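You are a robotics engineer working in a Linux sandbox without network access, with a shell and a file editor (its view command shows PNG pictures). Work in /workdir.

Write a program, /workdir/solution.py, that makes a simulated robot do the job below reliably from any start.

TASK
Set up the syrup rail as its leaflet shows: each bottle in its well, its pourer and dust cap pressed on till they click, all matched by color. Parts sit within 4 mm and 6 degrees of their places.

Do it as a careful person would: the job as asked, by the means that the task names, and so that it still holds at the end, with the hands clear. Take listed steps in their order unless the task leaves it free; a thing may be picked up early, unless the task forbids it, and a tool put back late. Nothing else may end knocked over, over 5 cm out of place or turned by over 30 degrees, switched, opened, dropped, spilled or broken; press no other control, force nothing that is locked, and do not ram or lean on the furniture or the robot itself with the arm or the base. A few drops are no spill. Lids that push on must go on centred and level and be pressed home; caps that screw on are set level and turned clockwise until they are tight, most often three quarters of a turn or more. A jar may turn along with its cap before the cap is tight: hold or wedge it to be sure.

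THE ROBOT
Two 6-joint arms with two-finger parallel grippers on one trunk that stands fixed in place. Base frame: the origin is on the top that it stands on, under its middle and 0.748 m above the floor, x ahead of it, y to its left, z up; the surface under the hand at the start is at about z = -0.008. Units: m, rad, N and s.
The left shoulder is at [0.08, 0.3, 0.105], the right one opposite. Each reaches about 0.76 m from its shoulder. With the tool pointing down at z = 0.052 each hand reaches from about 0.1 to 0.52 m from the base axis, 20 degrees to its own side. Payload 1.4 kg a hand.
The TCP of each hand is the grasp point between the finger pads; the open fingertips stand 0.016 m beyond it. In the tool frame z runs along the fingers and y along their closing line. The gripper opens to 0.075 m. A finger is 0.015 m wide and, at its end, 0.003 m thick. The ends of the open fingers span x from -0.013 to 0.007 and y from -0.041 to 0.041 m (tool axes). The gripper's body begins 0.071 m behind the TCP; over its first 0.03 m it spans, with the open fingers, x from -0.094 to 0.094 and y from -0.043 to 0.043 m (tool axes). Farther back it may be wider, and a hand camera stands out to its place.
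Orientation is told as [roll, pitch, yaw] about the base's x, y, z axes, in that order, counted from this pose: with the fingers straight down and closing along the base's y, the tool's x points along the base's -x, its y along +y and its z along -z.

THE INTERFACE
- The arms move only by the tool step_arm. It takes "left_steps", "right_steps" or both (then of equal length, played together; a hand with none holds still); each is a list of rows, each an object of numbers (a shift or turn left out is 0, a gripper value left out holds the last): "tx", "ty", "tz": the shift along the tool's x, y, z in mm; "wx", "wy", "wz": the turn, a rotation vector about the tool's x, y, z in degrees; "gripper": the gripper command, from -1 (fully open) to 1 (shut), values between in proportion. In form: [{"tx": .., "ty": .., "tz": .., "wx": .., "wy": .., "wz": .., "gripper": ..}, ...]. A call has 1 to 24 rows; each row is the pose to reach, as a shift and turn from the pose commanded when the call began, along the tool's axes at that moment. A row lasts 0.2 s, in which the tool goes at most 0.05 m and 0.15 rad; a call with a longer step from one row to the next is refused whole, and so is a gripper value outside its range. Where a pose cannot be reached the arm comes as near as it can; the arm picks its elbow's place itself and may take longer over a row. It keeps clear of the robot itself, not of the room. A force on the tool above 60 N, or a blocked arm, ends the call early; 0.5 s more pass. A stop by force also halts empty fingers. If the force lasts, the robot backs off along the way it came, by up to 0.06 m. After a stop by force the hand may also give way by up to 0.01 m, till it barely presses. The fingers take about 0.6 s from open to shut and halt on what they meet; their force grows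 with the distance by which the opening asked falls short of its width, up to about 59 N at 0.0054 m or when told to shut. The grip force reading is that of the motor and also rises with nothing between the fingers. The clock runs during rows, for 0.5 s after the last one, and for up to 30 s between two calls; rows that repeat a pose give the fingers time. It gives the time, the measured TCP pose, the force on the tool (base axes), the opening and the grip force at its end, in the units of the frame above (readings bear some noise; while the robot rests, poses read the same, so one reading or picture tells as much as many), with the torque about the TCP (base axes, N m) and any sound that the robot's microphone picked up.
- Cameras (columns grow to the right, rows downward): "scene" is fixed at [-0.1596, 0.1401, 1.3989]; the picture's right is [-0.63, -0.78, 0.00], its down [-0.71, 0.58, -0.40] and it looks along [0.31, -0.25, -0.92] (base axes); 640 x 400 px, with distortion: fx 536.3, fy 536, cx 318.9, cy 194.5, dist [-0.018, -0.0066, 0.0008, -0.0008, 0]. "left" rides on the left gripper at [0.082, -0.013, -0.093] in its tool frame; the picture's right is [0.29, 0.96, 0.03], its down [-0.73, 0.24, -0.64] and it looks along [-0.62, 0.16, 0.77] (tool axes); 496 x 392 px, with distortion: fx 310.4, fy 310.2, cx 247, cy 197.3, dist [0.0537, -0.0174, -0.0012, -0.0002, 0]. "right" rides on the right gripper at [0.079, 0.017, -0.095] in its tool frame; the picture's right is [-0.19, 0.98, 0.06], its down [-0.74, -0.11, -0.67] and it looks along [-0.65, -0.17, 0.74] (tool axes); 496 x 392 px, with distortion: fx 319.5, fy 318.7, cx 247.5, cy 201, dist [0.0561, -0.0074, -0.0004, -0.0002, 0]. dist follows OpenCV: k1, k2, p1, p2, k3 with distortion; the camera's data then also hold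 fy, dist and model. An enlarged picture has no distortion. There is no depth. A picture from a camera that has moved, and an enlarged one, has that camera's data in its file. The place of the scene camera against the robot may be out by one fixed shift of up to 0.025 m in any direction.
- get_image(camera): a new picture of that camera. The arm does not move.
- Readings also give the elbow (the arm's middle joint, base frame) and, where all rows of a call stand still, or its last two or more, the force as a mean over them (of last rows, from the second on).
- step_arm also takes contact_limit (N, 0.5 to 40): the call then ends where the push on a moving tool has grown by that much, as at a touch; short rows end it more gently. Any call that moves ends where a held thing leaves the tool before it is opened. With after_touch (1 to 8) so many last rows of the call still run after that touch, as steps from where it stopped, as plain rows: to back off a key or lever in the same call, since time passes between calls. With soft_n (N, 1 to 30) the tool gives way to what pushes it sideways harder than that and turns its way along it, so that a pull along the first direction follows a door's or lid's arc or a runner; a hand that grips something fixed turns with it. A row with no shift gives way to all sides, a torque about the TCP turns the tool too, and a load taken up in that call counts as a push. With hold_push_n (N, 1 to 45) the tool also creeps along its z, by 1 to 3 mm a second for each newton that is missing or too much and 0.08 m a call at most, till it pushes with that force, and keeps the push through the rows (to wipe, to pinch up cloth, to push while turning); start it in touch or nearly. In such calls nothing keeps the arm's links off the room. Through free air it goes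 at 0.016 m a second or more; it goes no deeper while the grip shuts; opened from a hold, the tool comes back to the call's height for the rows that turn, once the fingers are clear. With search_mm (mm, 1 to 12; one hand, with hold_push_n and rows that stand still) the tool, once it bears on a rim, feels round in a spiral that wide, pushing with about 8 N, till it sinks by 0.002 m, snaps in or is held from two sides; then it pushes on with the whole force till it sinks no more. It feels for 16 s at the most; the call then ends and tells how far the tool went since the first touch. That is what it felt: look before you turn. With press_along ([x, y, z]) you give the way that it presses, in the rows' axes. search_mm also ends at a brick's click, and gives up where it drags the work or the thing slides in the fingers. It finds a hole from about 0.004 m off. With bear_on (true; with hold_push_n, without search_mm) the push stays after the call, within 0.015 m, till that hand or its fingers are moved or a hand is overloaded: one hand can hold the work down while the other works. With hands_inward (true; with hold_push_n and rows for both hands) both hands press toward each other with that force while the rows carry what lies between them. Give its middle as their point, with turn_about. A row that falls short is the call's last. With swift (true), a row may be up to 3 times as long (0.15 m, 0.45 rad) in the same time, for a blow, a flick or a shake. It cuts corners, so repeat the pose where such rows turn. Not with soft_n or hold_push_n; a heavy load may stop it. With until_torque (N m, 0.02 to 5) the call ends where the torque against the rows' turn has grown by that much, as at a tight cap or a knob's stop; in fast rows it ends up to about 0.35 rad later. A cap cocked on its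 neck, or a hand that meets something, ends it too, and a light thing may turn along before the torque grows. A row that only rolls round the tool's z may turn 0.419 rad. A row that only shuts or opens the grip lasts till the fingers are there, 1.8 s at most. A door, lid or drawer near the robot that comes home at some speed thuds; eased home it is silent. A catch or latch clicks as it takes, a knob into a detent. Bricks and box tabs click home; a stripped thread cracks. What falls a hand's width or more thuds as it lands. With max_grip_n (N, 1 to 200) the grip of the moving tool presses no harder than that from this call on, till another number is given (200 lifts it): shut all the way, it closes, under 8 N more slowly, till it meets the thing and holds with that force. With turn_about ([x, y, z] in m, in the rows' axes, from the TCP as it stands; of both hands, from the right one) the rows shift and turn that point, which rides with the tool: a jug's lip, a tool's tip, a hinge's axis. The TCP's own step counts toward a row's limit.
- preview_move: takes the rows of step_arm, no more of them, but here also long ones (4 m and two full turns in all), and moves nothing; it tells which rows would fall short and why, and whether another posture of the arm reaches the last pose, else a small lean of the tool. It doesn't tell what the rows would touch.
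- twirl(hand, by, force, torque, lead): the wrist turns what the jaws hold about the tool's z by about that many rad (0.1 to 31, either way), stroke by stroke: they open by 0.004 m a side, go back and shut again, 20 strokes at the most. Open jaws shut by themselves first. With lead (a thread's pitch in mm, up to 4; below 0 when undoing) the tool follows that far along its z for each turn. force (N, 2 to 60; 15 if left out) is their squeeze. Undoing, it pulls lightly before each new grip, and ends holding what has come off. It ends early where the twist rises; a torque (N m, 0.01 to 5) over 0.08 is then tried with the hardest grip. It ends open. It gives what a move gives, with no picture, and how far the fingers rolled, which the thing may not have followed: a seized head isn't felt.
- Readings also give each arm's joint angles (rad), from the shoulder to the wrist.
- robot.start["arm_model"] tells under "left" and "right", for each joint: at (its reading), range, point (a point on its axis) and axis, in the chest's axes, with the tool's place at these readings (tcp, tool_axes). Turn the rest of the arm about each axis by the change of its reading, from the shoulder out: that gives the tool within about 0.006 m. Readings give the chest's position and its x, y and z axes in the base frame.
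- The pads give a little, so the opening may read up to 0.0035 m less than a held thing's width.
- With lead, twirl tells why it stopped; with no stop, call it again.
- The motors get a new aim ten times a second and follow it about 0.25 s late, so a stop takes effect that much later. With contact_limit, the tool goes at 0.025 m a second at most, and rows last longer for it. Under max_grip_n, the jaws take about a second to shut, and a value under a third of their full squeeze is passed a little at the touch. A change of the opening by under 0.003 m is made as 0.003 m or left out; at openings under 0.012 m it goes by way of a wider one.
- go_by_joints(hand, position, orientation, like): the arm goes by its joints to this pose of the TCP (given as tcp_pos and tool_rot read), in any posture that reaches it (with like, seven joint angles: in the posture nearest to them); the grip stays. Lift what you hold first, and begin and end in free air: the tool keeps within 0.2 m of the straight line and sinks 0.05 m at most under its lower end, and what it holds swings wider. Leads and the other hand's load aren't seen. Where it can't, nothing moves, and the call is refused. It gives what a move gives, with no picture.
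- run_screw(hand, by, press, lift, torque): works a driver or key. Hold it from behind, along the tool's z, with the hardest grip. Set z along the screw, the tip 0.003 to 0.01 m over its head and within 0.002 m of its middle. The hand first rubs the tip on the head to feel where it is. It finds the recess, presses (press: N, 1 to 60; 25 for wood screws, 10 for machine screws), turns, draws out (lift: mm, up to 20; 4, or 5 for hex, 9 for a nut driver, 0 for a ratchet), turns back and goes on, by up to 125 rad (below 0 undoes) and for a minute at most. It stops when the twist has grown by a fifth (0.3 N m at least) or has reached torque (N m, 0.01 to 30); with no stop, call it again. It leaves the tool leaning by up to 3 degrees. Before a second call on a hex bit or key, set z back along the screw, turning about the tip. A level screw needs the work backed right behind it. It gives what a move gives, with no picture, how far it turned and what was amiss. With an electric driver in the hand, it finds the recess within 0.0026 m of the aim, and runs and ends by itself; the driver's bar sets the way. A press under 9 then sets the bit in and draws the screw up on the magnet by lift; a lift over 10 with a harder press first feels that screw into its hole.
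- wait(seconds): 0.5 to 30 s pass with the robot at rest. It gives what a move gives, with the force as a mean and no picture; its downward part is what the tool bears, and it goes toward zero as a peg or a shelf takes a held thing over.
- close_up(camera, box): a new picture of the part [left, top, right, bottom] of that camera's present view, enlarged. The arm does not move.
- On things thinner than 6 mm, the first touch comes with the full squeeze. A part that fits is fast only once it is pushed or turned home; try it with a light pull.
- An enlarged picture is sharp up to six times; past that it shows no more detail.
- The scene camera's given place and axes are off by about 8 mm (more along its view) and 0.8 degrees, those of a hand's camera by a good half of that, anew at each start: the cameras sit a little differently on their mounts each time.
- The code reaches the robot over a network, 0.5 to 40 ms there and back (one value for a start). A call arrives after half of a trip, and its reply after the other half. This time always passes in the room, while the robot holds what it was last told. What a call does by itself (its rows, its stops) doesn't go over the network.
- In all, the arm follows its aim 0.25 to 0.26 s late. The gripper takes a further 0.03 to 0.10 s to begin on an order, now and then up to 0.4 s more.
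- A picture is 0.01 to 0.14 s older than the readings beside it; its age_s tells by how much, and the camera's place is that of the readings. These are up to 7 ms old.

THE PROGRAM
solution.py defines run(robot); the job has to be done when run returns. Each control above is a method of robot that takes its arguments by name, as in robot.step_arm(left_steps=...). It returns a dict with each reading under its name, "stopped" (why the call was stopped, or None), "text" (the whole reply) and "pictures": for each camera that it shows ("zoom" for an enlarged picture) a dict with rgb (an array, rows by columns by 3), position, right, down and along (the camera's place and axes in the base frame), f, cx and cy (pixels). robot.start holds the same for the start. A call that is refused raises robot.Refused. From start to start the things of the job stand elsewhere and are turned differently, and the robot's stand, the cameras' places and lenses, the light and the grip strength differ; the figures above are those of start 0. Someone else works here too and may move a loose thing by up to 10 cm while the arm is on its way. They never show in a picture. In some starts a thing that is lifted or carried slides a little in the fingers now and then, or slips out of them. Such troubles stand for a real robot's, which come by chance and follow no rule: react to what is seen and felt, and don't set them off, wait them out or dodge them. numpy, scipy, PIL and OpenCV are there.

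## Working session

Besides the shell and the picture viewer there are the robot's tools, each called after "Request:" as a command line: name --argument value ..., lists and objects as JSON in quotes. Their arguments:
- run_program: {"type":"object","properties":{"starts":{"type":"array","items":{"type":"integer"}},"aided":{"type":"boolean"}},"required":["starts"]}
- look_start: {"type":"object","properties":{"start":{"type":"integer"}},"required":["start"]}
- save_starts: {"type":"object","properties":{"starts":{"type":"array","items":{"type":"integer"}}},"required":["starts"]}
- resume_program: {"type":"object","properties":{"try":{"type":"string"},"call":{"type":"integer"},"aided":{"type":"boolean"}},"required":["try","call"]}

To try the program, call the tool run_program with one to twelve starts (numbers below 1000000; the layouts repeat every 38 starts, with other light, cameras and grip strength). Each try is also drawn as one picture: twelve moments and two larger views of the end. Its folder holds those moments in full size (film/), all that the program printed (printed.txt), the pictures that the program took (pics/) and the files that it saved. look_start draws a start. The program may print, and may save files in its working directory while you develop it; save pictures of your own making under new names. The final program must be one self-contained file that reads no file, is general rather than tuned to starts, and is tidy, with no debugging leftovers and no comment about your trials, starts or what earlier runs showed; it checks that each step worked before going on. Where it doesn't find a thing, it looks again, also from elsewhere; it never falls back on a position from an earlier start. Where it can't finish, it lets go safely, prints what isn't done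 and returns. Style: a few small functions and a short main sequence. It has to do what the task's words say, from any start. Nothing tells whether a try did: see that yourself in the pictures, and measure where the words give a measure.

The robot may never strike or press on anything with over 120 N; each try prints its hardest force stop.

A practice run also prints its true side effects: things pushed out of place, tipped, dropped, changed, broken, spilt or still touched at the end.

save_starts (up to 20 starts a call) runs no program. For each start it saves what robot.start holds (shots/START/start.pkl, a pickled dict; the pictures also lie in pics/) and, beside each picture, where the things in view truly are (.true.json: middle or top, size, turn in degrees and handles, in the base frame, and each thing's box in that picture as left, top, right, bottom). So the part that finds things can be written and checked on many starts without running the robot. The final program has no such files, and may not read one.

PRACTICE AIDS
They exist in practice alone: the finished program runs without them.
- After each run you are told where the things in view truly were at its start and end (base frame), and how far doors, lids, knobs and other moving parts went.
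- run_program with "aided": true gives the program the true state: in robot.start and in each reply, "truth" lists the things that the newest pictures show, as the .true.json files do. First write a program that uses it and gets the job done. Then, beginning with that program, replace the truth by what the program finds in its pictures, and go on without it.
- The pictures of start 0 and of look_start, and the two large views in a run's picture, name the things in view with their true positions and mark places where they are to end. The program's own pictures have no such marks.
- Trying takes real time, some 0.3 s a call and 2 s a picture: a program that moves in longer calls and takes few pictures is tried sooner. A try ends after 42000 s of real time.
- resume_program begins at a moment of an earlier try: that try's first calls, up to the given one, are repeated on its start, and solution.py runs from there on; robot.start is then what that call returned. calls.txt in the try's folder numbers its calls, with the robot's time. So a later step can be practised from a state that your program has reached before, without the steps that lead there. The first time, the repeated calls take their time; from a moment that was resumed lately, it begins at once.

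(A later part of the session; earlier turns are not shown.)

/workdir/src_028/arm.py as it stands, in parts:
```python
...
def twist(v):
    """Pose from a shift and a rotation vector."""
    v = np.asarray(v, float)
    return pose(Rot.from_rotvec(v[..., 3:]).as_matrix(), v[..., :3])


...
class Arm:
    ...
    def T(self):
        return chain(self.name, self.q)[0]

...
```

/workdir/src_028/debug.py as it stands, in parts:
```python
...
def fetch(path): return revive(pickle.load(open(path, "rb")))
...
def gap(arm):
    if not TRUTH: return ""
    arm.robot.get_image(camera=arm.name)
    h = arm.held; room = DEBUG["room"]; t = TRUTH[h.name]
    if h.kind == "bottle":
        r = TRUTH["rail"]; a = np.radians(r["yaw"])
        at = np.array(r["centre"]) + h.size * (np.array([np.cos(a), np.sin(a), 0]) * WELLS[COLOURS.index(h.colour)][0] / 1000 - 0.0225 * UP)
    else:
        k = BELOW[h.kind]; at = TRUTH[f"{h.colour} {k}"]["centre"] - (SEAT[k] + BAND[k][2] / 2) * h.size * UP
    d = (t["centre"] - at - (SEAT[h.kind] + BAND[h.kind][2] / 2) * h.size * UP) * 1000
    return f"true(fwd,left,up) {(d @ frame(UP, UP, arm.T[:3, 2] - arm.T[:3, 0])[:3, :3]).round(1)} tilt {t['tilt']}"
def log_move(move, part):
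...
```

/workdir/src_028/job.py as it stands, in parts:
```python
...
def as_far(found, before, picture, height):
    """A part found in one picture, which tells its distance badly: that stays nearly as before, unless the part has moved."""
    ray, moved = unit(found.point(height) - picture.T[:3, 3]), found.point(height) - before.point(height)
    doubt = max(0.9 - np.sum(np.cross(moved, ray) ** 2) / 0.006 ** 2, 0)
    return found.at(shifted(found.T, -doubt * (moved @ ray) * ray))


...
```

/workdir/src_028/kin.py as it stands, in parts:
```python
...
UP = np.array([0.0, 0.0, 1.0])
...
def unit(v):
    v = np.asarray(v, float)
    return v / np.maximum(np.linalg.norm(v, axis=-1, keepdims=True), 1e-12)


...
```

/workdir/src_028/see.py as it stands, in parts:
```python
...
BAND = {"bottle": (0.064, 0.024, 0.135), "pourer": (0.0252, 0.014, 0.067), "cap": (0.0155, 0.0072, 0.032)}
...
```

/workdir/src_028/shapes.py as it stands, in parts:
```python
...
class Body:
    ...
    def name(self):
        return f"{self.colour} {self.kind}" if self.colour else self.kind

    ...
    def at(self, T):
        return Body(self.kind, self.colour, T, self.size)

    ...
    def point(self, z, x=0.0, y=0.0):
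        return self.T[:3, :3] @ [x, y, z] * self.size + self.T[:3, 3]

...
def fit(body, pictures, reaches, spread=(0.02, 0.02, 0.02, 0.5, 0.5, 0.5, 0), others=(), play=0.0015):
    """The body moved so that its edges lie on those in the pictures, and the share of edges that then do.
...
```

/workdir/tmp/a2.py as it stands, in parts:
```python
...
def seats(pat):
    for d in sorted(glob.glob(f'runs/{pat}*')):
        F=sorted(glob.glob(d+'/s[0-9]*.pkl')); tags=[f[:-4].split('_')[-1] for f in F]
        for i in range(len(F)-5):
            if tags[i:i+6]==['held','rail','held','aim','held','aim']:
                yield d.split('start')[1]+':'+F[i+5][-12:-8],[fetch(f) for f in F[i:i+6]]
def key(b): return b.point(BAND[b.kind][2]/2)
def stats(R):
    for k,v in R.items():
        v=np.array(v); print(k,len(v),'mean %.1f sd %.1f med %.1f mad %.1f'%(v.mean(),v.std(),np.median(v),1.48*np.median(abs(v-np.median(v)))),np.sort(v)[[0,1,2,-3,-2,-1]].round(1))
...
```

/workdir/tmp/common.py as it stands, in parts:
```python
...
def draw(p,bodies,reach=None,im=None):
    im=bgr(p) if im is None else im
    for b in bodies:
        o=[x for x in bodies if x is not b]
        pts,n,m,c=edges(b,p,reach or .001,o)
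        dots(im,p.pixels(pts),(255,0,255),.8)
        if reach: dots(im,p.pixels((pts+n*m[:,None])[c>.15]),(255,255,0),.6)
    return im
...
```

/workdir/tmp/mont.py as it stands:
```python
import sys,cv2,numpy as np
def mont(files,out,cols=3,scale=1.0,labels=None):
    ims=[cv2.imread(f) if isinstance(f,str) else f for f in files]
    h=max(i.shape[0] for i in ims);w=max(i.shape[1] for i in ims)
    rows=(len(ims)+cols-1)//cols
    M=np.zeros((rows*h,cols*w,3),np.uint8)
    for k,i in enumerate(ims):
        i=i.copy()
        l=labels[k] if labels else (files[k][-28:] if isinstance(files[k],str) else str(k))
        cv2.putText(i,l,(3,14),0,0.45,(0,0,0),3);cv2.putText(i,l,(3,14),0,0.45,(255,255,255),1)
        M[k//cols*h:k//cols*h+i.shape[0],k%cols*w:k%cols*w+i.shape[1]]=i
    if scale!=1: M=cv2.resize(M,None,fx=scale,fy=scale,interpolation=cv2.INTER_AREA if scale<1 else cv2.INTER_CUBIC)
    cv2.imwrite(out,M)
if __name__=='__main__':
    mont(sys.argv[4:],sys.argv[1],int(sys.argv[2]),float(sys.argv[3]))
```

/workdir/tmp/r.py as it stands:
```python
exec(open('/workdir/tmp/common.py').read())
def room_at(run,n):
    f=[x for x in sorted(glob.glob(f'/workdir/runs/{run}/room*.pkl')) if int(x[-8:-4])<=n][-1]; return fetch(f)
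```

View /workdir/tmp/b.png

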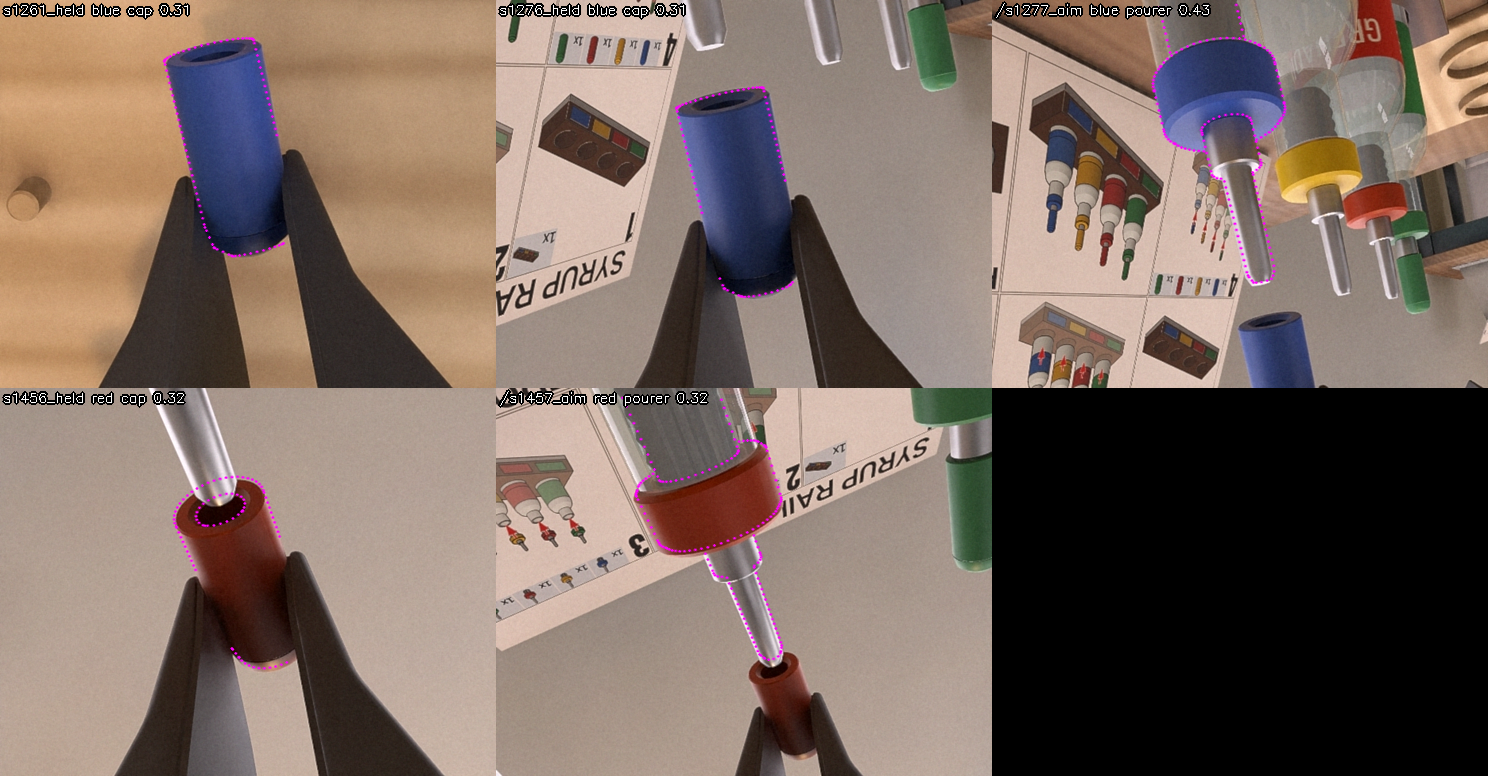

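View /workdir/tmp/a.png

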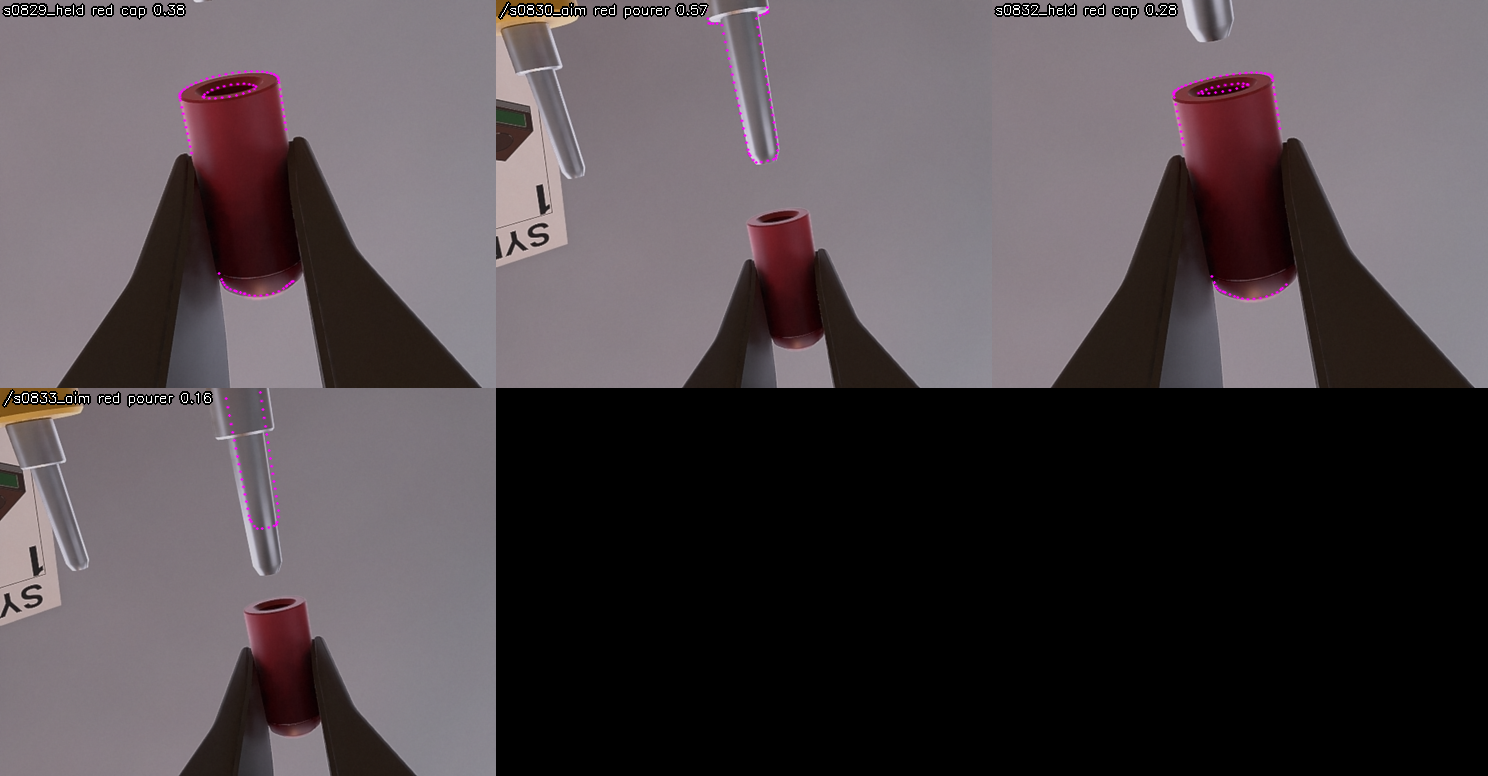

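```bash
cd /workdir && cat tmp/common.py tmp/a3.py tmp/ed.py; du -sh runs; df -h /workdir | tail -1; grep -h -A1 "  down" runs/02[68]*/printed.txt | grep -c "pressed 3"; for f in runs/02[68]*/printed.txt; do awk -v f=$f '/MOVE/{m=$4" "$5" "$10} /  down/{d=$0} /  swayed/{print substr(f,6,11),m,d; print "                            ",$0}' $f; done | sed -E 's/([0-9]\.[0-9])[0-9]+/\1/g; s/true\(fwd,left,up\)/T/; s/  +/ /g' | paste - - | cut -c1-200
```

```text
import sys,pickle,glob,time,types,os
sys.path[:0]=['/workdir/tmp']
os.environ.setdefault('OMP_NUM_THREADS','1');os.environ.setdefault('OPENBLAS_NUM_THREADS','1')
from mont import mont
for _f in ['kin','arm','calib','shapes','see','room','plan','job','debug']:
    _p=f'/workdir/src/{_f}.py'
    if os.path.exists(_p): exec(compile(open(_p).read(),_p,'exec'))
np.set_printoptions(precision=2,suppress=True,linewidth=220)
def P(d):
    p=Picture.__new__(Picture); p.__dict__.update(d); p.__dict__.setdefault('hand','scene'); return p
def load(run):
    d=pickle.load(open(run+'/log.pkl','rb'))
    for k in('scene','sweep','cal'): d[k]=[P(x) for x in d[k]]
    arms={}
    for h in SIDE:
        a=Arm.__new__(Arm); a.name=h; a.told_mount=a.mount=d['mount'][h]; a.zero_error=np.zeros(6); a.give=GIVE; arms[h]=a
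        if 'arms' in d: a.__dict__.update(d['arms'][h])
    d['arms']=arms
    d['close']=[P(x) for x in d.get('close',[])]
    for p in d['scene']: p.blocks=[]
    for p in d['close']+d['sweep']+d['cal']:
        p.blocks=[Hull(carry(p.T@np.linalg.inv(arms[p.hand].mount), b)) for b in hand_blocks(p.width,.0015)]
    return d
def bgr(p): return np.ascontiguousarray(p.rgb[...,::-1])
def dots(im,uv,c=(0,255,0),r=1):
    for u in np.asarray(uv).reshape(-1,2):
        if abs(u).max()<5000: cv2.circle(im,(int(u[0]*16+.5),int(u[1]*16+.5)),int(r*16),c,-1,cv2.LINE_AA,4)
    return im

def draw(p,bodies,reach=None,im=None):
    im=bgr(p) if im is None else im
    for b in bodies:
        o=[x for x in bodies if x is not b]
        pts,n,m,c=edges(b,p,reach or .001,o)
        dots(im,p.pixels(pts),(255,0,255),.8)
        if reach: dots(im,p.pixels((pts+n*m[:,None])[c>.15]),(255,255,0),.6)
    return im
COL={'mint':'green','grenadine':'red','honey':'yellow','curacao':'blue'}
def kc(name):
    w=name.split(); return w[-1],COL.get(w[0],w[0] if w[0] in COLOURS else None)
exec(open('/workdir/tmp/a2.py').read().split("if __name__")[0])
import collections; R=collections.defaultdict(list)
def keepd(found,before,eye,z,base):
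    a,b=before.point(z),found.point(z); ray=unit(b-eye)
    trust=min(base+np.sum(np.cross(b-a,ray)**2)/.005**2,1) if base<.5 else base-.5
    return found.at(shifted(found.T,(1-trust)*((a-b)@ray)*ray))
for tag,(h0,ra,h1,a1,h2,a2) in seats('026'):
    C=a2['pictures'][0].T; tr=a2['truth']; H=h2['found']; B=a2['found']
    fwd=unit((key(H)-C[:3,3])*[1,1,0]); left=np.cross(UP,fwd)
    rel=lambda h,w: h[w].at(C@np.linalg.inv(h['pictures'][0].T)@h[w].T)
    h=rel(h0,'before')
    for x in (h0,h1,h2): h=keepd(rel(x,'found'),h,C[:3,3],BAND[H.kind][0],.1)
    top=BAND[B.kind][2]
    b0=ra['found']; P=ra['pictures']; bs={'old':b0}
    for nm,sz,pl in(('size',.05,.0015),('play.5',0,.0005),('both',.05,.0005)):
        f,_=fit(b0,P,(.002,.0013,.001),[.005]*3+[0,0,0,sz],play=pl); bs[nm]=b0.at(shifted(b0.T,f.point(top-.015)-b0.point(top-.015)))
        if nm=='size': R[H.kind,'scale'].append((f.size/b0.size-1)*100)
    for nm,b in bs.items():
        for t in (0,.15):
            c=b
            for x in (a1,a2): c=keepd(x['found'],c,x['pictures'][0].T[:3,3],top,.5+t)
            e=-1000*((key(h)-tr[H.name]['centre'])-(key(c)-tr[B.name]['centre']))
            R[H.kind,nm,t].append(e@fwd)
    R[H.kind,'left'].append(e@left); R[H.kind,'up'].append(e[2])
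stats(dict(sorted(R.items())))
def sub(f,a,b):
    f='/workdir/src/'+f+'.py'; s=open(f).read(); assert s.count(a)==1,(f,a,s.count(a)); open(f,'w').write(s.replace(a,b))
def fn(f,name,new):
    """replace a top-level function or a method"""
    import re
    f='/workdir/src/'+f+'.py'; s=open(f).read()
    m=re.search(r'^( *)def '+name+r'\(',s,re.M); ind=len(m.group(1))
    e=re.compile(r'\n+(?= {0,%d}\S)|\n*\Z'%ind).search(s,m.end())
    open(f,'w').write(s[:m.start()]+new.strip('\n')+s[e.start():])
7.4G	runs
/dev/vda        252G  8.9G   73G  11% /
38
026_start19 green cap 60 1238 down [1.1 3.2 2.2 ] T [ 2.9 1.2 27.3] tilt 5	 1242 swayed [0.0 2.9 1.3] T [ 2.3 2. 27.3] tilt 5
026_start19 yellow cap 85 1502 down [1.4 1.8 1.4] T [ 2.7 -1.4 27.3] tilt 4	 1506 swayed [ 2.6 -0.0 0.9] T [ 3.6 -1.8 27.3] tilt 4
026_start19 blue cap 70 1587 down [4.1 7.0 3.8] T [ 6.3 0. 26.3] tilt 5	 1592 swayed [2.1 9.0 3.1] T [ 7. 1.3 26.3] tilt 4
026_start19 blue cap 70 1601 down [3.5 3.3 3.7] T [ 2.5 1.9 26.3] tilt 4	 1605 swayed [2.0 3.5 2.9] T [ 2.5 1.9 26.3] tilt 4
026_start19 blue cap 70 1614 down [5.2 7.1 3.9 ] T [ 6.9 1.4 26.3] tilt 4	 1618 swayed [4.1 7.4 2.9] T [ 6.9 1.3 27.3] tilt 4
026_start19 blue cap 70 1627 down [1.2 6.7 3.5] T [ 6.6 2.3 27.3] tilt 4	 1632 swayed [0.6 7.2 2.7] T [ 7.6 2.6 27.3] tilt 4
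026_start19 blue cap 70 1641 down [7.7 4.8 4.0] T [ 5.4 -0.2 26.3] tilt 4	 1645 swayed [7.2 4.9 3.2] T [ 5.4 -0.3 26.3] tilt 4
026_start2/ red bottle 15 473 down [-3.4 2.9 -0.3 ] T [-4.6 -2.9 33.1] tilt 1	 477 swayed [-2.5 1.2 -0.6] T [-2.6 -1.9 33.1] tilt 1
026_start2/ red bottle 15 486 down [-4.2 4.6 -0.1 ] T [-6.6 -2.8 33.1] tilt 2	 490 swayed [-5.3 2.7 -0.3] T [-4.6 -4.9 33.1] tilt 2
026_start2/ red bottle 15 499 down [-3.6 0.6 -0.6] T [-2.6 -3.9 33.1] tilt 1	 504 swayed [-5.2 -0.7 -0.9] T [-1.6 -4.9 33.1] tilt 0
026_start2/ red bottle 15 509 down [-0.2 2.2 -0.7] T [-3.6 0.1 33.1] tilt 1	 514 swayed [-1.1 0.2 -0.3 ] T [-1.6 -1.9 33.1] tilt 1
026_start2/ red bottle 15 521 down [-6.0 2.6 -0.5] T [-4.6 -5.9 33.1] tilt 1	 525 swayed [-11.4 3.8 -0.5] T [ -5.5 -11.9 33.1] tilt 0
026_start2/ red bottle 15 534 down [-2.2 7.6 -0.1] T [-9.6 -1.8 33.1] tilt 1	 538 swayed [-3.1 5.2 -0.3] T [-6.6 -2.8 33.1] tilt 1
026_start2/ blue bottle 15 688 down [-2.3 2.5 -1.4] T [-4. 0.3 33.1] tilt 1	 692 swayed [-3.4 0.7 -1.4] T [-3.7 -2.5 33.1] tilt 1
026_start2/ blue bottle 15 701 down [-4.3 3.3 -1.3] T [-6. -0.6 33.1] tilt 1	 705 swayed [-6.7 5.0 -1.9] T [-9.5 -1.6 33.1] tilt 0
026_start2/ red pourer 45 870 down [ 0.7 3.1 -0.6] T [-8.9 1.6 19.8] tilt 7	 874 swayed [-3.1 -3.4 -6.6] T [-7.6 3.3 13.8] tilt 4
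026_start2/ red pourer 45 883 down [ 1.4 -0.3 -1.7] T [-11. 1. 19.8] tilt 7	 887 swayed [ 1.8 -2.1 -2.3] T [-12. 1.1 18.8] tilt 6
026_start2/ red pourer 45 896 down [ 0.3 6.2 -0.4] T [-6.7 2.3 19.8] tilt 7	 901 swayed [ -4.3 -2.9 -10.4 ] T [-6.4 4.1 9.8] tilt 4
026_start20 yellow pourer 65 966 down [6.1 5.4 2.7 ] T [-3.9 2.2 20.9] tilt 6	 970 swayed [6.4 1.2 1.6] T [-2.9 1.1 20.9] tilt 5
026_start20 yellow pourer 65 976 down [3.7 8.6 3.5] T [-6.8 3.3 20.9] tilt 6	 980 swayed [4.2 3.3 2.3] T [-6. 1.3 20.9] tilt 6
026_start20 red cap 50 1286 down [ 7.2 -0.0 -0.5] T [-6. -0.7 27.1] tilt 6	 1290 swayed [ 6.0 -4.8 -1.2] T [-4.8 -1.4 27.1] tilt 5
026_start20 red cap 50 1299 down [ 4.4 3.6 -0.2] T [-8.2 -0.3 27.1] tilt 6	 1304 swayed [ 3.8 -1.6 -1.3] T [-8. -1.3 27.1] tilt 5
026_start20 blue cap 55 1743 down [4.1 6.3 0.6 ] T [-3.5 2. 27.1] tilt 5	 1748 swayed [ 5.6 3.7 -0.4] T [ 1. 1.7 27.1] tilt 5
026_start20 blue cap 55 1753 down [2.5 4.6 0.3] T [-7.5 3. 27.1] tilt 5	 1758 swayed [ 3.5 2.9 -0.2] T [-8. 2.1 27.1] tilt 5
026_start30 green pourer 45 695 down [5.1 3.5 0.9] T [-6.4 3.3 19.8] tilt 6	 699 swayed [ 2.2 0.9 -0.2 ] T [-6.3 2.4 20.8] tilt 6
026_start30 green pourer 45 705 down [1.1 0.5 0.4 ] T [-8.1 0.2 19.8] tilt 6	 709 swayed [ 0.3 1.0 -0.2] T [-7.4 3.3 20.8] tilt 6
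026_start30 red cap 75 1318 down [3.4 3.3 3.0 ] T [-4.5 3. 27.1] tilt 5	 1323 swayed [4.2 0.1 1.6] T [-4.5 2.9 27.1] tilt 5
026_start30 red cap 75 1332 down [0.9 2.2 2.9] T [-9. 1. 27.1] tilt 5	 1336 swayed [ 1.4 -1.1 1.6] T [-9. 0.8 27.1] tilt 5
026_start30 red cap 75 1345 down [7.1 4.2 3.2] T [-3.5 2.8 28.1] tilt 5	 1349 swayed [7.3 0.8 1.8] T [-3.7 1.8 28.1] tilt 5
026_start30 red cap 75 1355 down [3.9 4.4 3.2] T [-5.7 2.2 28.1] tilt 5	 1360 swayed [4.9 0.4 1.9] T [-4.7 1.9 28.1] tilt 5
026_start30 red cap 75 1366 down [4.9 2.2 2.6] T [-4.3 -1.1 27.1] tilt 5	 1370 swayed [ 4.9 -0.9 -1.8] T [-0.8 1.2 24.1] tilt 4
026_start4/ green cap 75 1281 down [1.6 2.8 1.8] T [ 1. -0.3 28.3] tilt 13	 1285 swayed [ 1.9 0.7 -1.0] T [ 1. -0.3 29.3] tilt 13
026_start4/ green cap 75 1310 down [3.2 1.9 1.4] T [-0.3 -1. 28.3] tilt 11	 1314 swayed [ 3.7 -0.0 -1.2] T [ 1. -0.3 27.3] tilt 11
026_start4/ green cap 75 1336 down [ 3.1 -0.1 0.4 ] T [-3.1 -3.3 27.3] tilt 7	 1341 swayed [ 2.3 -4.3 -13.6] T [-1.3 -0.6 15.3] tilt 5
026_start4/ yellow cap 70 1797 down [4.8 2.3 6.6] T [ 5. -0.8 27.3] tilt 4	 1801 swayed [ 4.6 -1.6 3.9] T [ 5.1 -1.7 27.3] tilt 3
028_start0/ green cap 70 1228 down [8.2 4.7 3.4] T [ 0.1 1. 25.6] tilt 4	 1233 swayed [ 2.5 -1.6 -7.4 ] T [ 1.9 -1.2 14.6] tilt 5
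028_start0/ blue cap 65 1764 down [7.7 0.1 2.3] T [-0.5 -1.3 24.6] tilt 6	 1769 swayed [ 5.4 -3.3 1.6] T [ 6.7 -0.4 25.6] tilt 6
028_start15 blue cap 70 1793 down [4.7 5.1 2.4] T [-0.3 2. 25. ] tilt 14	 1797 swayed [1.4 5.1 1.5] T [ 4.9 0.7 26. ] tilt 14
028_start15 blue cap 70 1805 down [5.8 7.7 2.4 ] T [ 0.7 2.1 25. ] tilt 14	 1810 swayed [1.8 7.9 0.9] T [ 5. 0.7 26. ] tilt 14
028_start15 red cap 90 2040 down [2.1 3.2 1.2] T [ 4.5 -0.1 25. ] tilt 5	 2044 swayed [2.1 2.3 0.4] T [ 6.7 -0.1 25. ] tilt 5
028_start15 red cap 90 2053 down [3.0 3.4 1.0] T [ 5.4 -0.5 25. ] tilt 6	 2057 swayed [ 3.7 2.4 -10.1] T [ 7.7 3.7 13. ] tilt 3
028_start3/ green cap 55 973 down [2.9 6.1 0.2] T [-1. 2. 24.] tilt 3	 977 swayed [-0.3 0.8 -4.7 ] T [-0. 2. 20.] tilt 1
028_start5/ red cap 75 1043 down [4.3 7.7 8.5] T [ 5.3 1. 26.1] tilt 3	 1047 swayed [2.5 8.8 8.1] T [ 6.1 1.5 26.1] tilt 3
028_start9/ green cap 50 1486 down [8.9 2.8 0.1] T [-2.7 1.4 25.9] tilt 6	 1490 swayed [ -2.2 -6.3 -16.0] T [-1.3 -0.4 8.9] tilt 0
```

```bash
cd /workdir && cat tmp/a2.py; cat > tmp/a4.py <<'E'
exec(open('/workdir/tmp/a2.py').read().split("if __name__")[0])
import collections; R=collections.defaultdict(list)
RE=np.geomspace(0.006, 0.0008, 6)
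def old(part,picture,T):
    held=np.linalg.inv(T)@part.T; found,score=part,0
    for swing, slip in itertools.product((0, -0.3, 0.3), (0, -0.008, 0.008)):
        guess = part.at(T @ twist([0, 0, 0, 0, swing, 0]) @ held @ twist([0, 0, slip, 0, 0, 0]))
        match = fit(guess, [picture], RE, (0.0005, 0.004, 0.008, 0.2, 0.02, 0, 0))
        found, score = max((found, score), match, key=lambda pair: pair[1])
        if score > 0.28: break
    return found,score,0
def new(tight,pen):
  def f(part,picture,T):
    held=np.linalg.inv(T)@part.T; ms=[]
    for (swing,doubt,w), slip in itertools.product(((0,tight,1),(0,.2,pen), (-0.3,.2,pen), (0.3,.2,pen)), (0, -0.008, 0.008)):
        guess = part.at(T @ twist([0, 0, 0, 0, swing, 0]) @ held @ twist([0, 0, slip, 0, 0, 0]))
        b,s = fit(guess, [picture], RE, (0.0005, 0.004, 0.008, doubt, 0.02, 0, 0))
        ms.append((b,s*w,w<1))
        if s*w>.5: break
    return max(ms,key=lambda m:m[1])
  return f
AL={'old':old,'t.01':new(.01,.8),'t.003':new(.003,.8)}
for run in sys.argv[1:]:
  for tag,(h0,ra,h1,a1,h2,a2) in seats(run):
    C=a2['pictures'][0].T; tr=a2['truth']; H=h2['found']; B=a2['found']
    mount=MOUNT(tag,a2['pictures'][0].hand)
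    fwd=unit((key(H)-C[:3,3])*[1,1,0]); left=np.cross(UP,fwd); line=[]
    for nm,al in AL.items():
        rel=np.linalg.inv(h0['pictures'][0].T)@h0['before'].T; sw=0
        for x in (h0,h1,h2):
            p=x['pictures'][0]; part=H.at(p.T@rel); f,s,l=al(part,p,p.T@np.linalg.inv(mount)); sw+=l
            f=as_far(f,part,p,BAND[H.kind][0]); rel=np.linalg.inv(p.T)@f.T
        h=H.at(C@rel)
        c=ra['found']
        for x in (a1,a2): c=as_far(x['found'],c,x['pictures'][0],BAND[B.kind][2])
        e=-1000*((key(h)-tr[H.name]['centre'])-(key(c)-tr[B.name]['centre']))
        tl=np.degrees(np.arccos(min(1,h.T[2,2])))
        R[H.kind,nm,'fwd'].append(e@fwd); R[H.kind,nm,'tilt'].append(tl-tr[H.name]['tilt']); R[H.kind,nm,'up'].append(e[2]); R[H.kind,nm,'left'].append(e@left)
        line.append(f"{nm} s{s:.2f} sw{sw} f{e@fwd:5.1f} t{tl:4.1f}")
    print(tag,H.name[0],H.kind[0],'true',tr[H.name]['tilt'],' | '.join(line),flush=True)
stats(dict(sorted(R.items())))
E
```

```text
exec(open('/workdir/tmp/r.py').read())
def seats(pat):
    for d in sorted(glob.glob(f'runs/{pat}*')):
        F=sorted(glob.glob(d+'/s[0-9]*.pkl')); tags=[f[:-4].split('_')[-1] for f in F]
        for i in range(len(F)-5):
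            if tags[i:i+6]==['held','rail','held','aim','held','aim']:
                yield d.split('start')[1]+':'+F[i+5][-12:-8],[fetch(f) for f in F[i:i+6]]
def key(b): return b.point(BAND[b.kind][2]/2)
def stats(R):
    for k,v in R.items():
        v=np.array(v); print(k,len(v),'mean %.1f sd %.1f med %.1f mad %.1f'%(v.mean(),v.std(),np.median(v),1.48*np.median(abs(v-np.median(v)))),np.sort(v)[[0,1,2,-3,-2,-1]].round(1))
if __name__=='__main__':
  import collections; R=collections.defaultdict(list)
  for tag,(h0,ra,h1,a1,h2,a2) in seats('026'):
    C=a2['pictures'][0].T; tr=a2['truth']; H=h2['found']; B=a2['found']
    fwd=unit((key(H)-C[:3,3])*[1,1,0])
    rel=lambda h,w: key(h[w].at(C@np.linalg.inv(h['pictures'][0].T)@h[w].T))
    hs=dict(grasp=rel(h0,'before'),h0=rel(h0,'found'),h2=rel(h2,'found'))
    bs=dict(stereo=key(ra['found']),a1=key(a1['found']),a2=key(B))
    for a,h in hs.items():
        for b,p in bs.items(): R[H.kind,a,b].append(-1000*((h-tr[H.name]['centre'])-(p-tr[B.name]['centre']))@fwd)
    R['size',tag.split(':')[0]]=[H.size/tr['rail']['size'][0]*290-1000]*3
  stats(dict(sorted(R.items())))
```

```bash
cd /workdir && cat tmp/r.py; sed -i 's/mount=MOUNT(tag,a2\[.pictures.\]\[0\].hand)/mount=MOUNT(run,tag.split(":")[0])[a2["pictures"][0].hand]/' tmp/a4.py && sed -i '2i import functools\n@functools.cache\ndef MOUNT(run,s): return {k:a.mount for k,a in fetch(sorted(glob.glob(f"runs/{run}_start{s}/room*.pkl"))[0]).arms.items()}' tmp/a4.py && (python tmp/a4.py 026 > tmp/o26.txt & python tmp/a4.py 028 > tmp/o28.txt; wait) ; grep "^(" tmp/o26.txt | grep "fwd\|tilt"; grep "^(" tmp/o28.txt| grep "fwd\|tilt"; grep -h "sw[123]" tmp/o2[68].txt
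```

```text
exec(open('/workdir/tmp/common.py').read())
def room_at(run,n):
    f=[x for x in sorted(glob.glob(f'/workdir/runs/{run}/room*.pkl')) if int(x[-8:-4])<=n][-1]; return fetch(f)
('cap', 'old', 'fwd') 27 mean -0.0 sd 1.6 med -0.3 mad 1.3 [-3.6 -2.1 -1.6  1.8  2.1  4.8]
('cap', 'old', 'tilt') 27 mean -0.5 sd 2.0 med -0.7 mad 1.1 [-2.7 -2.5 -1.8  0.7  1.8  8.7]
('cap', 't.003', 'fwd') 27 mean 0.0 sd 1.6 med -0.2 mad 1.6 [-3.6 -2.1 -1.6  1.8  2.   4.8]
('cap', 't.003', 'tilt') 27 mean -0.4 sd 0.8 med -0.5 mad 1.0 [-1.8 -1.8 -1.6  0.6  0.7  1.1]
('cap', 't.01', 'fwd') 27 mean 0.0 sd 1.6 med -0.2 mad 1.4 [-3.6 -2.1 -1.5  1.8  2.   4.8]
('cap', 't.01', 'tilt') 27 mean -0.4 sd 0.8 med -0.4 mad 1.0 [-1.8 -1.8 -1.6  0.5  0.6  1.2]
('pourer', 'old', 'fwd') 32 mean -1.5 sd 1.2 med -1.8 mad 1.5 [-4.3 -3.7 -3.4  0.3  0.3  0.7]
('pourer', 'old', 'tilt') 32 mean -0.7 sd 1.0 med -0.6 mad 0.6 [-3.5 -2.5 -1.9  0.6  0.7  2.3]
('pourer', 't.003', 'fwd') 32 mean -1.5 sd 1.2 med -1.6 mad 1.4 [-4.3 -3.3 -3.1  0.3  0.5  0.5]
('pourer', 't.003', 'tilt') 32 mean -0.3 sd 0.9 med -0.5 mad 0.5 [-3.3 -1.1 -1.   0.7  0.8  2.7]
('pourer', 't.01', 'fwd') 32 mean -1.4 sd 1.2 med -1.5 mad 1.4 [-4.3 -3.3 -2.9  0.3  0.5  0.6]
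('pourer', 't.01', 'tilt') 32 mean -0.6 sd 0.7 med -0.6 mad 0.4 [-3.4 -1.6 -1.4  0.4  0.4  0.7]
('cap', 'old', 'fwd') 39 mean -0.5 sd 1.1 med -0.5 mad 1.0 [-2.6 -2.3 -2.1  1.1  1.7  3.2]
('cap', 'old', 'tilt') 39 mean -0.7 sd 2.9 med -0.5 mad 1.1 [-16.6  -2.7  -2.6   1.8   3.7   4. ]
('cap', 't.003', 'fwd') 39 mean -0.5 sd 1.2 med -0.6 mad 1.0 [-2.8 -2.7 -2.3  1.   2.1  3.2]
('cap', 't.003', 'tilt') 39 mean -0.0 sd 1.7 med -0.2 mad 0.9 [-4.6 -2.9 -2.4  2.2  2.5  7.1]
('cap', 't.01', 'fwd') 39 mean -0.5 sd 1.2 med -0.6 mad 1.0 [-2.8 -2.7 -2.3  1.   2.1  3.2]
('cap', 't.01', 'tilt') 39 mean 0.0 sd 1.6 med -0.2 mad 0.9 [-2.6 -1.7 -1.6  2.3  3.4  7.6]
('pourer', 'old', 'fwd') 36 mean -2.1 sd 0.9 med -2.1 mad 1.0 [-4.  -3.4 -3.3 -0.5 -0.5  0.2]
('pourer', 'old', 'tilt') 36 mean -0.3 sd 0.7 med -0.4 mad 0.3 [-2.1 -1.  -0.9  1.   1.2  1.6]
('pourer', 't.003', 'fwd') 36 mean -2.0 sd 1.0 med -2.0 mad 1.2 [-4.1 -3.3 -3.2 -0.3 -0.2  0.4]
('pourer', 't.003', 'tilt') 36 mean -0.2 sd 0.5 med -0.3 mad 0.4 [-1.6 -1.  -0.8  0.8  0.9  0.9]
('pourer', 't.01', 'fwd') 36 mean -2.0 sd 1.0 med -2.1 mad 1.1 [-4.  -3.4 -3.2 -0.4 -0.2  0.4]
('pourer', 't.01', 'tilt') 36 mean -0.3 sd 0.5 med -0.5 mad 0.3 [-0.9 -0.9 -0.9  0.7  0.9  1.1]
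11:0885 r c true 0 old s0.48 sw0 f -0.4 t 0.5 | t.01 s0.49 sw1 f -0.4 t 0.5 | t.003 s0.38 sw0 f -0.4 t 0.7
13:0632 y p true 2 old s0.45 sw0 f -2.4 t 1.5 | t.01 s0.44 sw1 f -2.3 t 1.2 | t.003 s0.44 sw1 f -2.3 t 1.2
13:1108 r c true 1 old s0.28 sw0 f  1.7 t 0.6 | t.01 s0.28 sw1 f  1.7 t 0.4 | t.003 s0.28 sw1 f  1.5 t 0.4
13:1169 y c true 2 old s0.38 sw0 f  1.3 t 0.2 | t.01 s0.38 sw1 f  1.3 t 0.4 | t.003 s0.39 sw1 f  1.2 t 0.4
19:1031 r c true 2 old s0.65 sw0 f -0.3 t 0.3 | t.01 s0.64 sw1 f -0.3 t 0.2 | t.003 s0.64 sw1 f -0.3 t 0.2
2:0890 g c true 1 old s0.39 sw0 f  0.0 t 0.3 | t.01 s0.33 sw0 f  0.1 t 0.9 | t.003 s0.31 sw1 f  0.1 t 0.3
20:0596 r p true 1 old s0.50 sw0 f  0.3 t 0.6 | t.01 s0.50 sw1 f  0.2 t 0.7 | t.003 s0.50 sw1 f  0.2 t 0.9
20:0695 y p true 1 old s0.54 sw0 f -4.3 t 0.4 | t.01 s0.54 sw1 f -4.3 t 0.3 | t.003 s0.54 sw1 f -4.3 t 0.3
30:0521 g p true 4 old s0.36 sw0 f -3.7 t 0.5 | t.01 s0.32 sw1 f -2.8 t 0.6 | t.003 s0.38 sw1 f -3.1 t 0.7
30:0970 r c true 1 old s0.25 sw0 f -3.6 t 0.3 | t.01 s0.21 sw0 f -3.6 t 0.6 | t.003 s0.24 sw1 f -3.6 t 0.3
30:1134 y c true 0 old s0.38 sw0 f  1.6 t 0.7 | t.01 s0.31 sw1 f  1.6 t 0.3 | t.003 s0.32 sw1 f  1.6 t 0.4
30:1192 b c true 1 old s0.40 sw0 f -1.3 t 0.4 | t.01 s0.40 sw1 f -1.3 t 0.4 | t.003 s0.40 sw1 f -1.3 t 0.4
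4:0527 g p true 2 old s0.29 sw0 f -0.5 t 1.0 | t.01 s0.29 sw1 f -0.6 t 0.4 | t.003 s0.27 sw0 f -1.5 t 4.7
0:1024 r c true 1 old s0.66 sw0 f -0.9 t 0.2 | t.01 s0.66 sw1 f -0.8 t 0.2 | t.003 s0.66 sw1 f -0.9 t 0.2
0:1160 y c true 1 old s0.47 sw0 f  0.3 t 1.4 | t.01 s0.48 sw1 f  0.3 t 0.7 | t.003 s0.47 sw1 f  0.2 t 0.6
0:1317 b c true 5 old s0.31 sw0 f -1.1 t 2.8 | t.01 s0.24 sw2 f -1.2 t 4.0 | t.003 s0.35 sw1 f -1.1 t 0.4
10:1149 y c true 2 old s0.21 sw0 f -0.9 t 0.2 | t.01 s0.20 sw1 f -0.8 t 0.4 | t.003 s0.21 sw1 f -0.8 t 0.4
10:1345 g c true 1 old s0.26 sw0 f -1.8 t 0.6 | t.01 s0.26 sw1 f -1.8 t 0.5 | t.003 s0.27 sw1 f -1.9 t 0.4
12:1056 y c true 2 old s0.35 sw0 f  0.5 t 0.3 | t.01 s0.35 sw0 f  0.5 t 0.3 | t.003 s0.40 sw1 f  0.4 t 2.3
12:1174 r c true 1 old s0.24 sw0 f -1.5 t 4.7 | t.01 s0.20 sw2 f -1.5 t 4.4 | t.003 s0.22 sw2 f -1.5 t 0.2
15:1123 g c true 1 old s0.34 sw0 f -0.5 t 1.6 | t.01 s0.30 sw1 f -0.6 t 1.2 | t.003 s0.32 sw0 f -0.5 t 2.0
15:1277 b c true 17 old s0.30 sw0 f -1.3 t 0.4 | t.01 s0.28 sw2 f -2.8 t24.6 | t.003 s0.29 sw2 f -2.8 t24.1
5:0833 r c true 3 old s0.29 sw0 f  3.2 t 0.3 | t.01 s0.31 sw1 f  3.2 t 0.4 | t.003 s0.32 sw1 f  3.2 t 0.6
5:1090 b c true 3 old s0.50 sw0 f -1.1 t 0.5 | t.01 s0.49 sw1 f -1.1 t 2.4 | t.003 s0.50 sw1 f -1.1 t 2.3
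6:0923 r c true 4 old s0.50 sw0 f -0.0 t 1.4 | t.01 s0.40 sw0 f -0.1 t 3.3 | t.003 s0.39 sw1 f  0.0 t 1.1
6:1147 b c true 1 old s0.36 sw0 f  0.3 t 1.1 | t.01 s0.42 sw1 f  0.3 t 1.0 | t.003 s0.41 sw1 f  0.3 t 1.0
6:1243 g c true 2 old s0.41 sw0 f -1.2 t 0.7 | t.01 s0.34 sw1 f -1.1 t 1.0 | t.003 s0.29 sw1 f -1.4 t 4.5
```

```bash
cd /workdir && cat > tmp/a5.py <<'E'
exec(open('/workdir/tmp/r.py').read())
d=fetch(glob.glob('runs/028_start15/s1261_*')[0]); p=d['pictures'][0]; part=d['before']
mount=room_at('028_start15',1261).arms[p.hand].mount; T=p.T@np.linalg.inv(mount); held=np.linalg.inv(T)@part.T
RE=np.geomspace(0.006, 0.0008, 6); ims=[draw(p,[part])]; lab=['before']
for swing,slip in itertools.product((0,-.3,.3),(0,-.008,.008)):
    guess = part.at(T @ twist([0, 0, 0, 0, swing, 0]) @ held @ twist([0, 0, slip, 0, 0, 0]))
    for nm,(b,s) in dict(fit=fit(guess,[p],RE,(0.0005, 0.004, 0.008, 0.2, 0.02, 0, 0))).items():
        r=np.linalg.inv(part.T)@b.T; print(swing,slip,nm,round(s,2),(np.linalg.inv(part.T)@np.r_[b.point(.016),1])[:3]*1000,Rot.from_matrix(r[:3,:3]).as_rotvec(degrees=True))
        ims.append(draw(p,[b],.001)); lab.append(f'{swing} {slip} {s:.2f}')
mont(ims,'tmp/a.png',4,.8,lab)
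E
python tmp/a5.py
```

```text
0 0 fit 0.31 [0.34 2.4  7.08] [-17.72  -0.17  -0.  ]
0 -0.008 fit 0.31 [0.41 2.64 7.01] [-17.18  -0.17  -0.  ]
0 0.008 fit 0.06 [ 0.15  0.11 16.69] [ 0.14  0.04 -0.  ]
-0.3 0 fit 0.08 [-0.18  2.28 13.66] [-19.76  -0.01   0.03]
-0.3 -0.008 fit 0.35 [-0.07  1.04  7.49] [-21.71  -0.16   0.05]
-0.3 0.008 fit 0.0 [ 0.01  1.71 27.01] [-17.05   0.03   0.02]
0.3 0 fit 0.22 [0.79 4.83 7.  ] [ 3.86  0.06 -0.02]
0.3 -0.008 fit 0.22 [0.79 4.9  6.98] [ 3.9   0.1  -0.01]
0.3 0.008 fit 0.06 [ 0.34 -1.19 14.11] [12.95 -0.1  -0.04]
```

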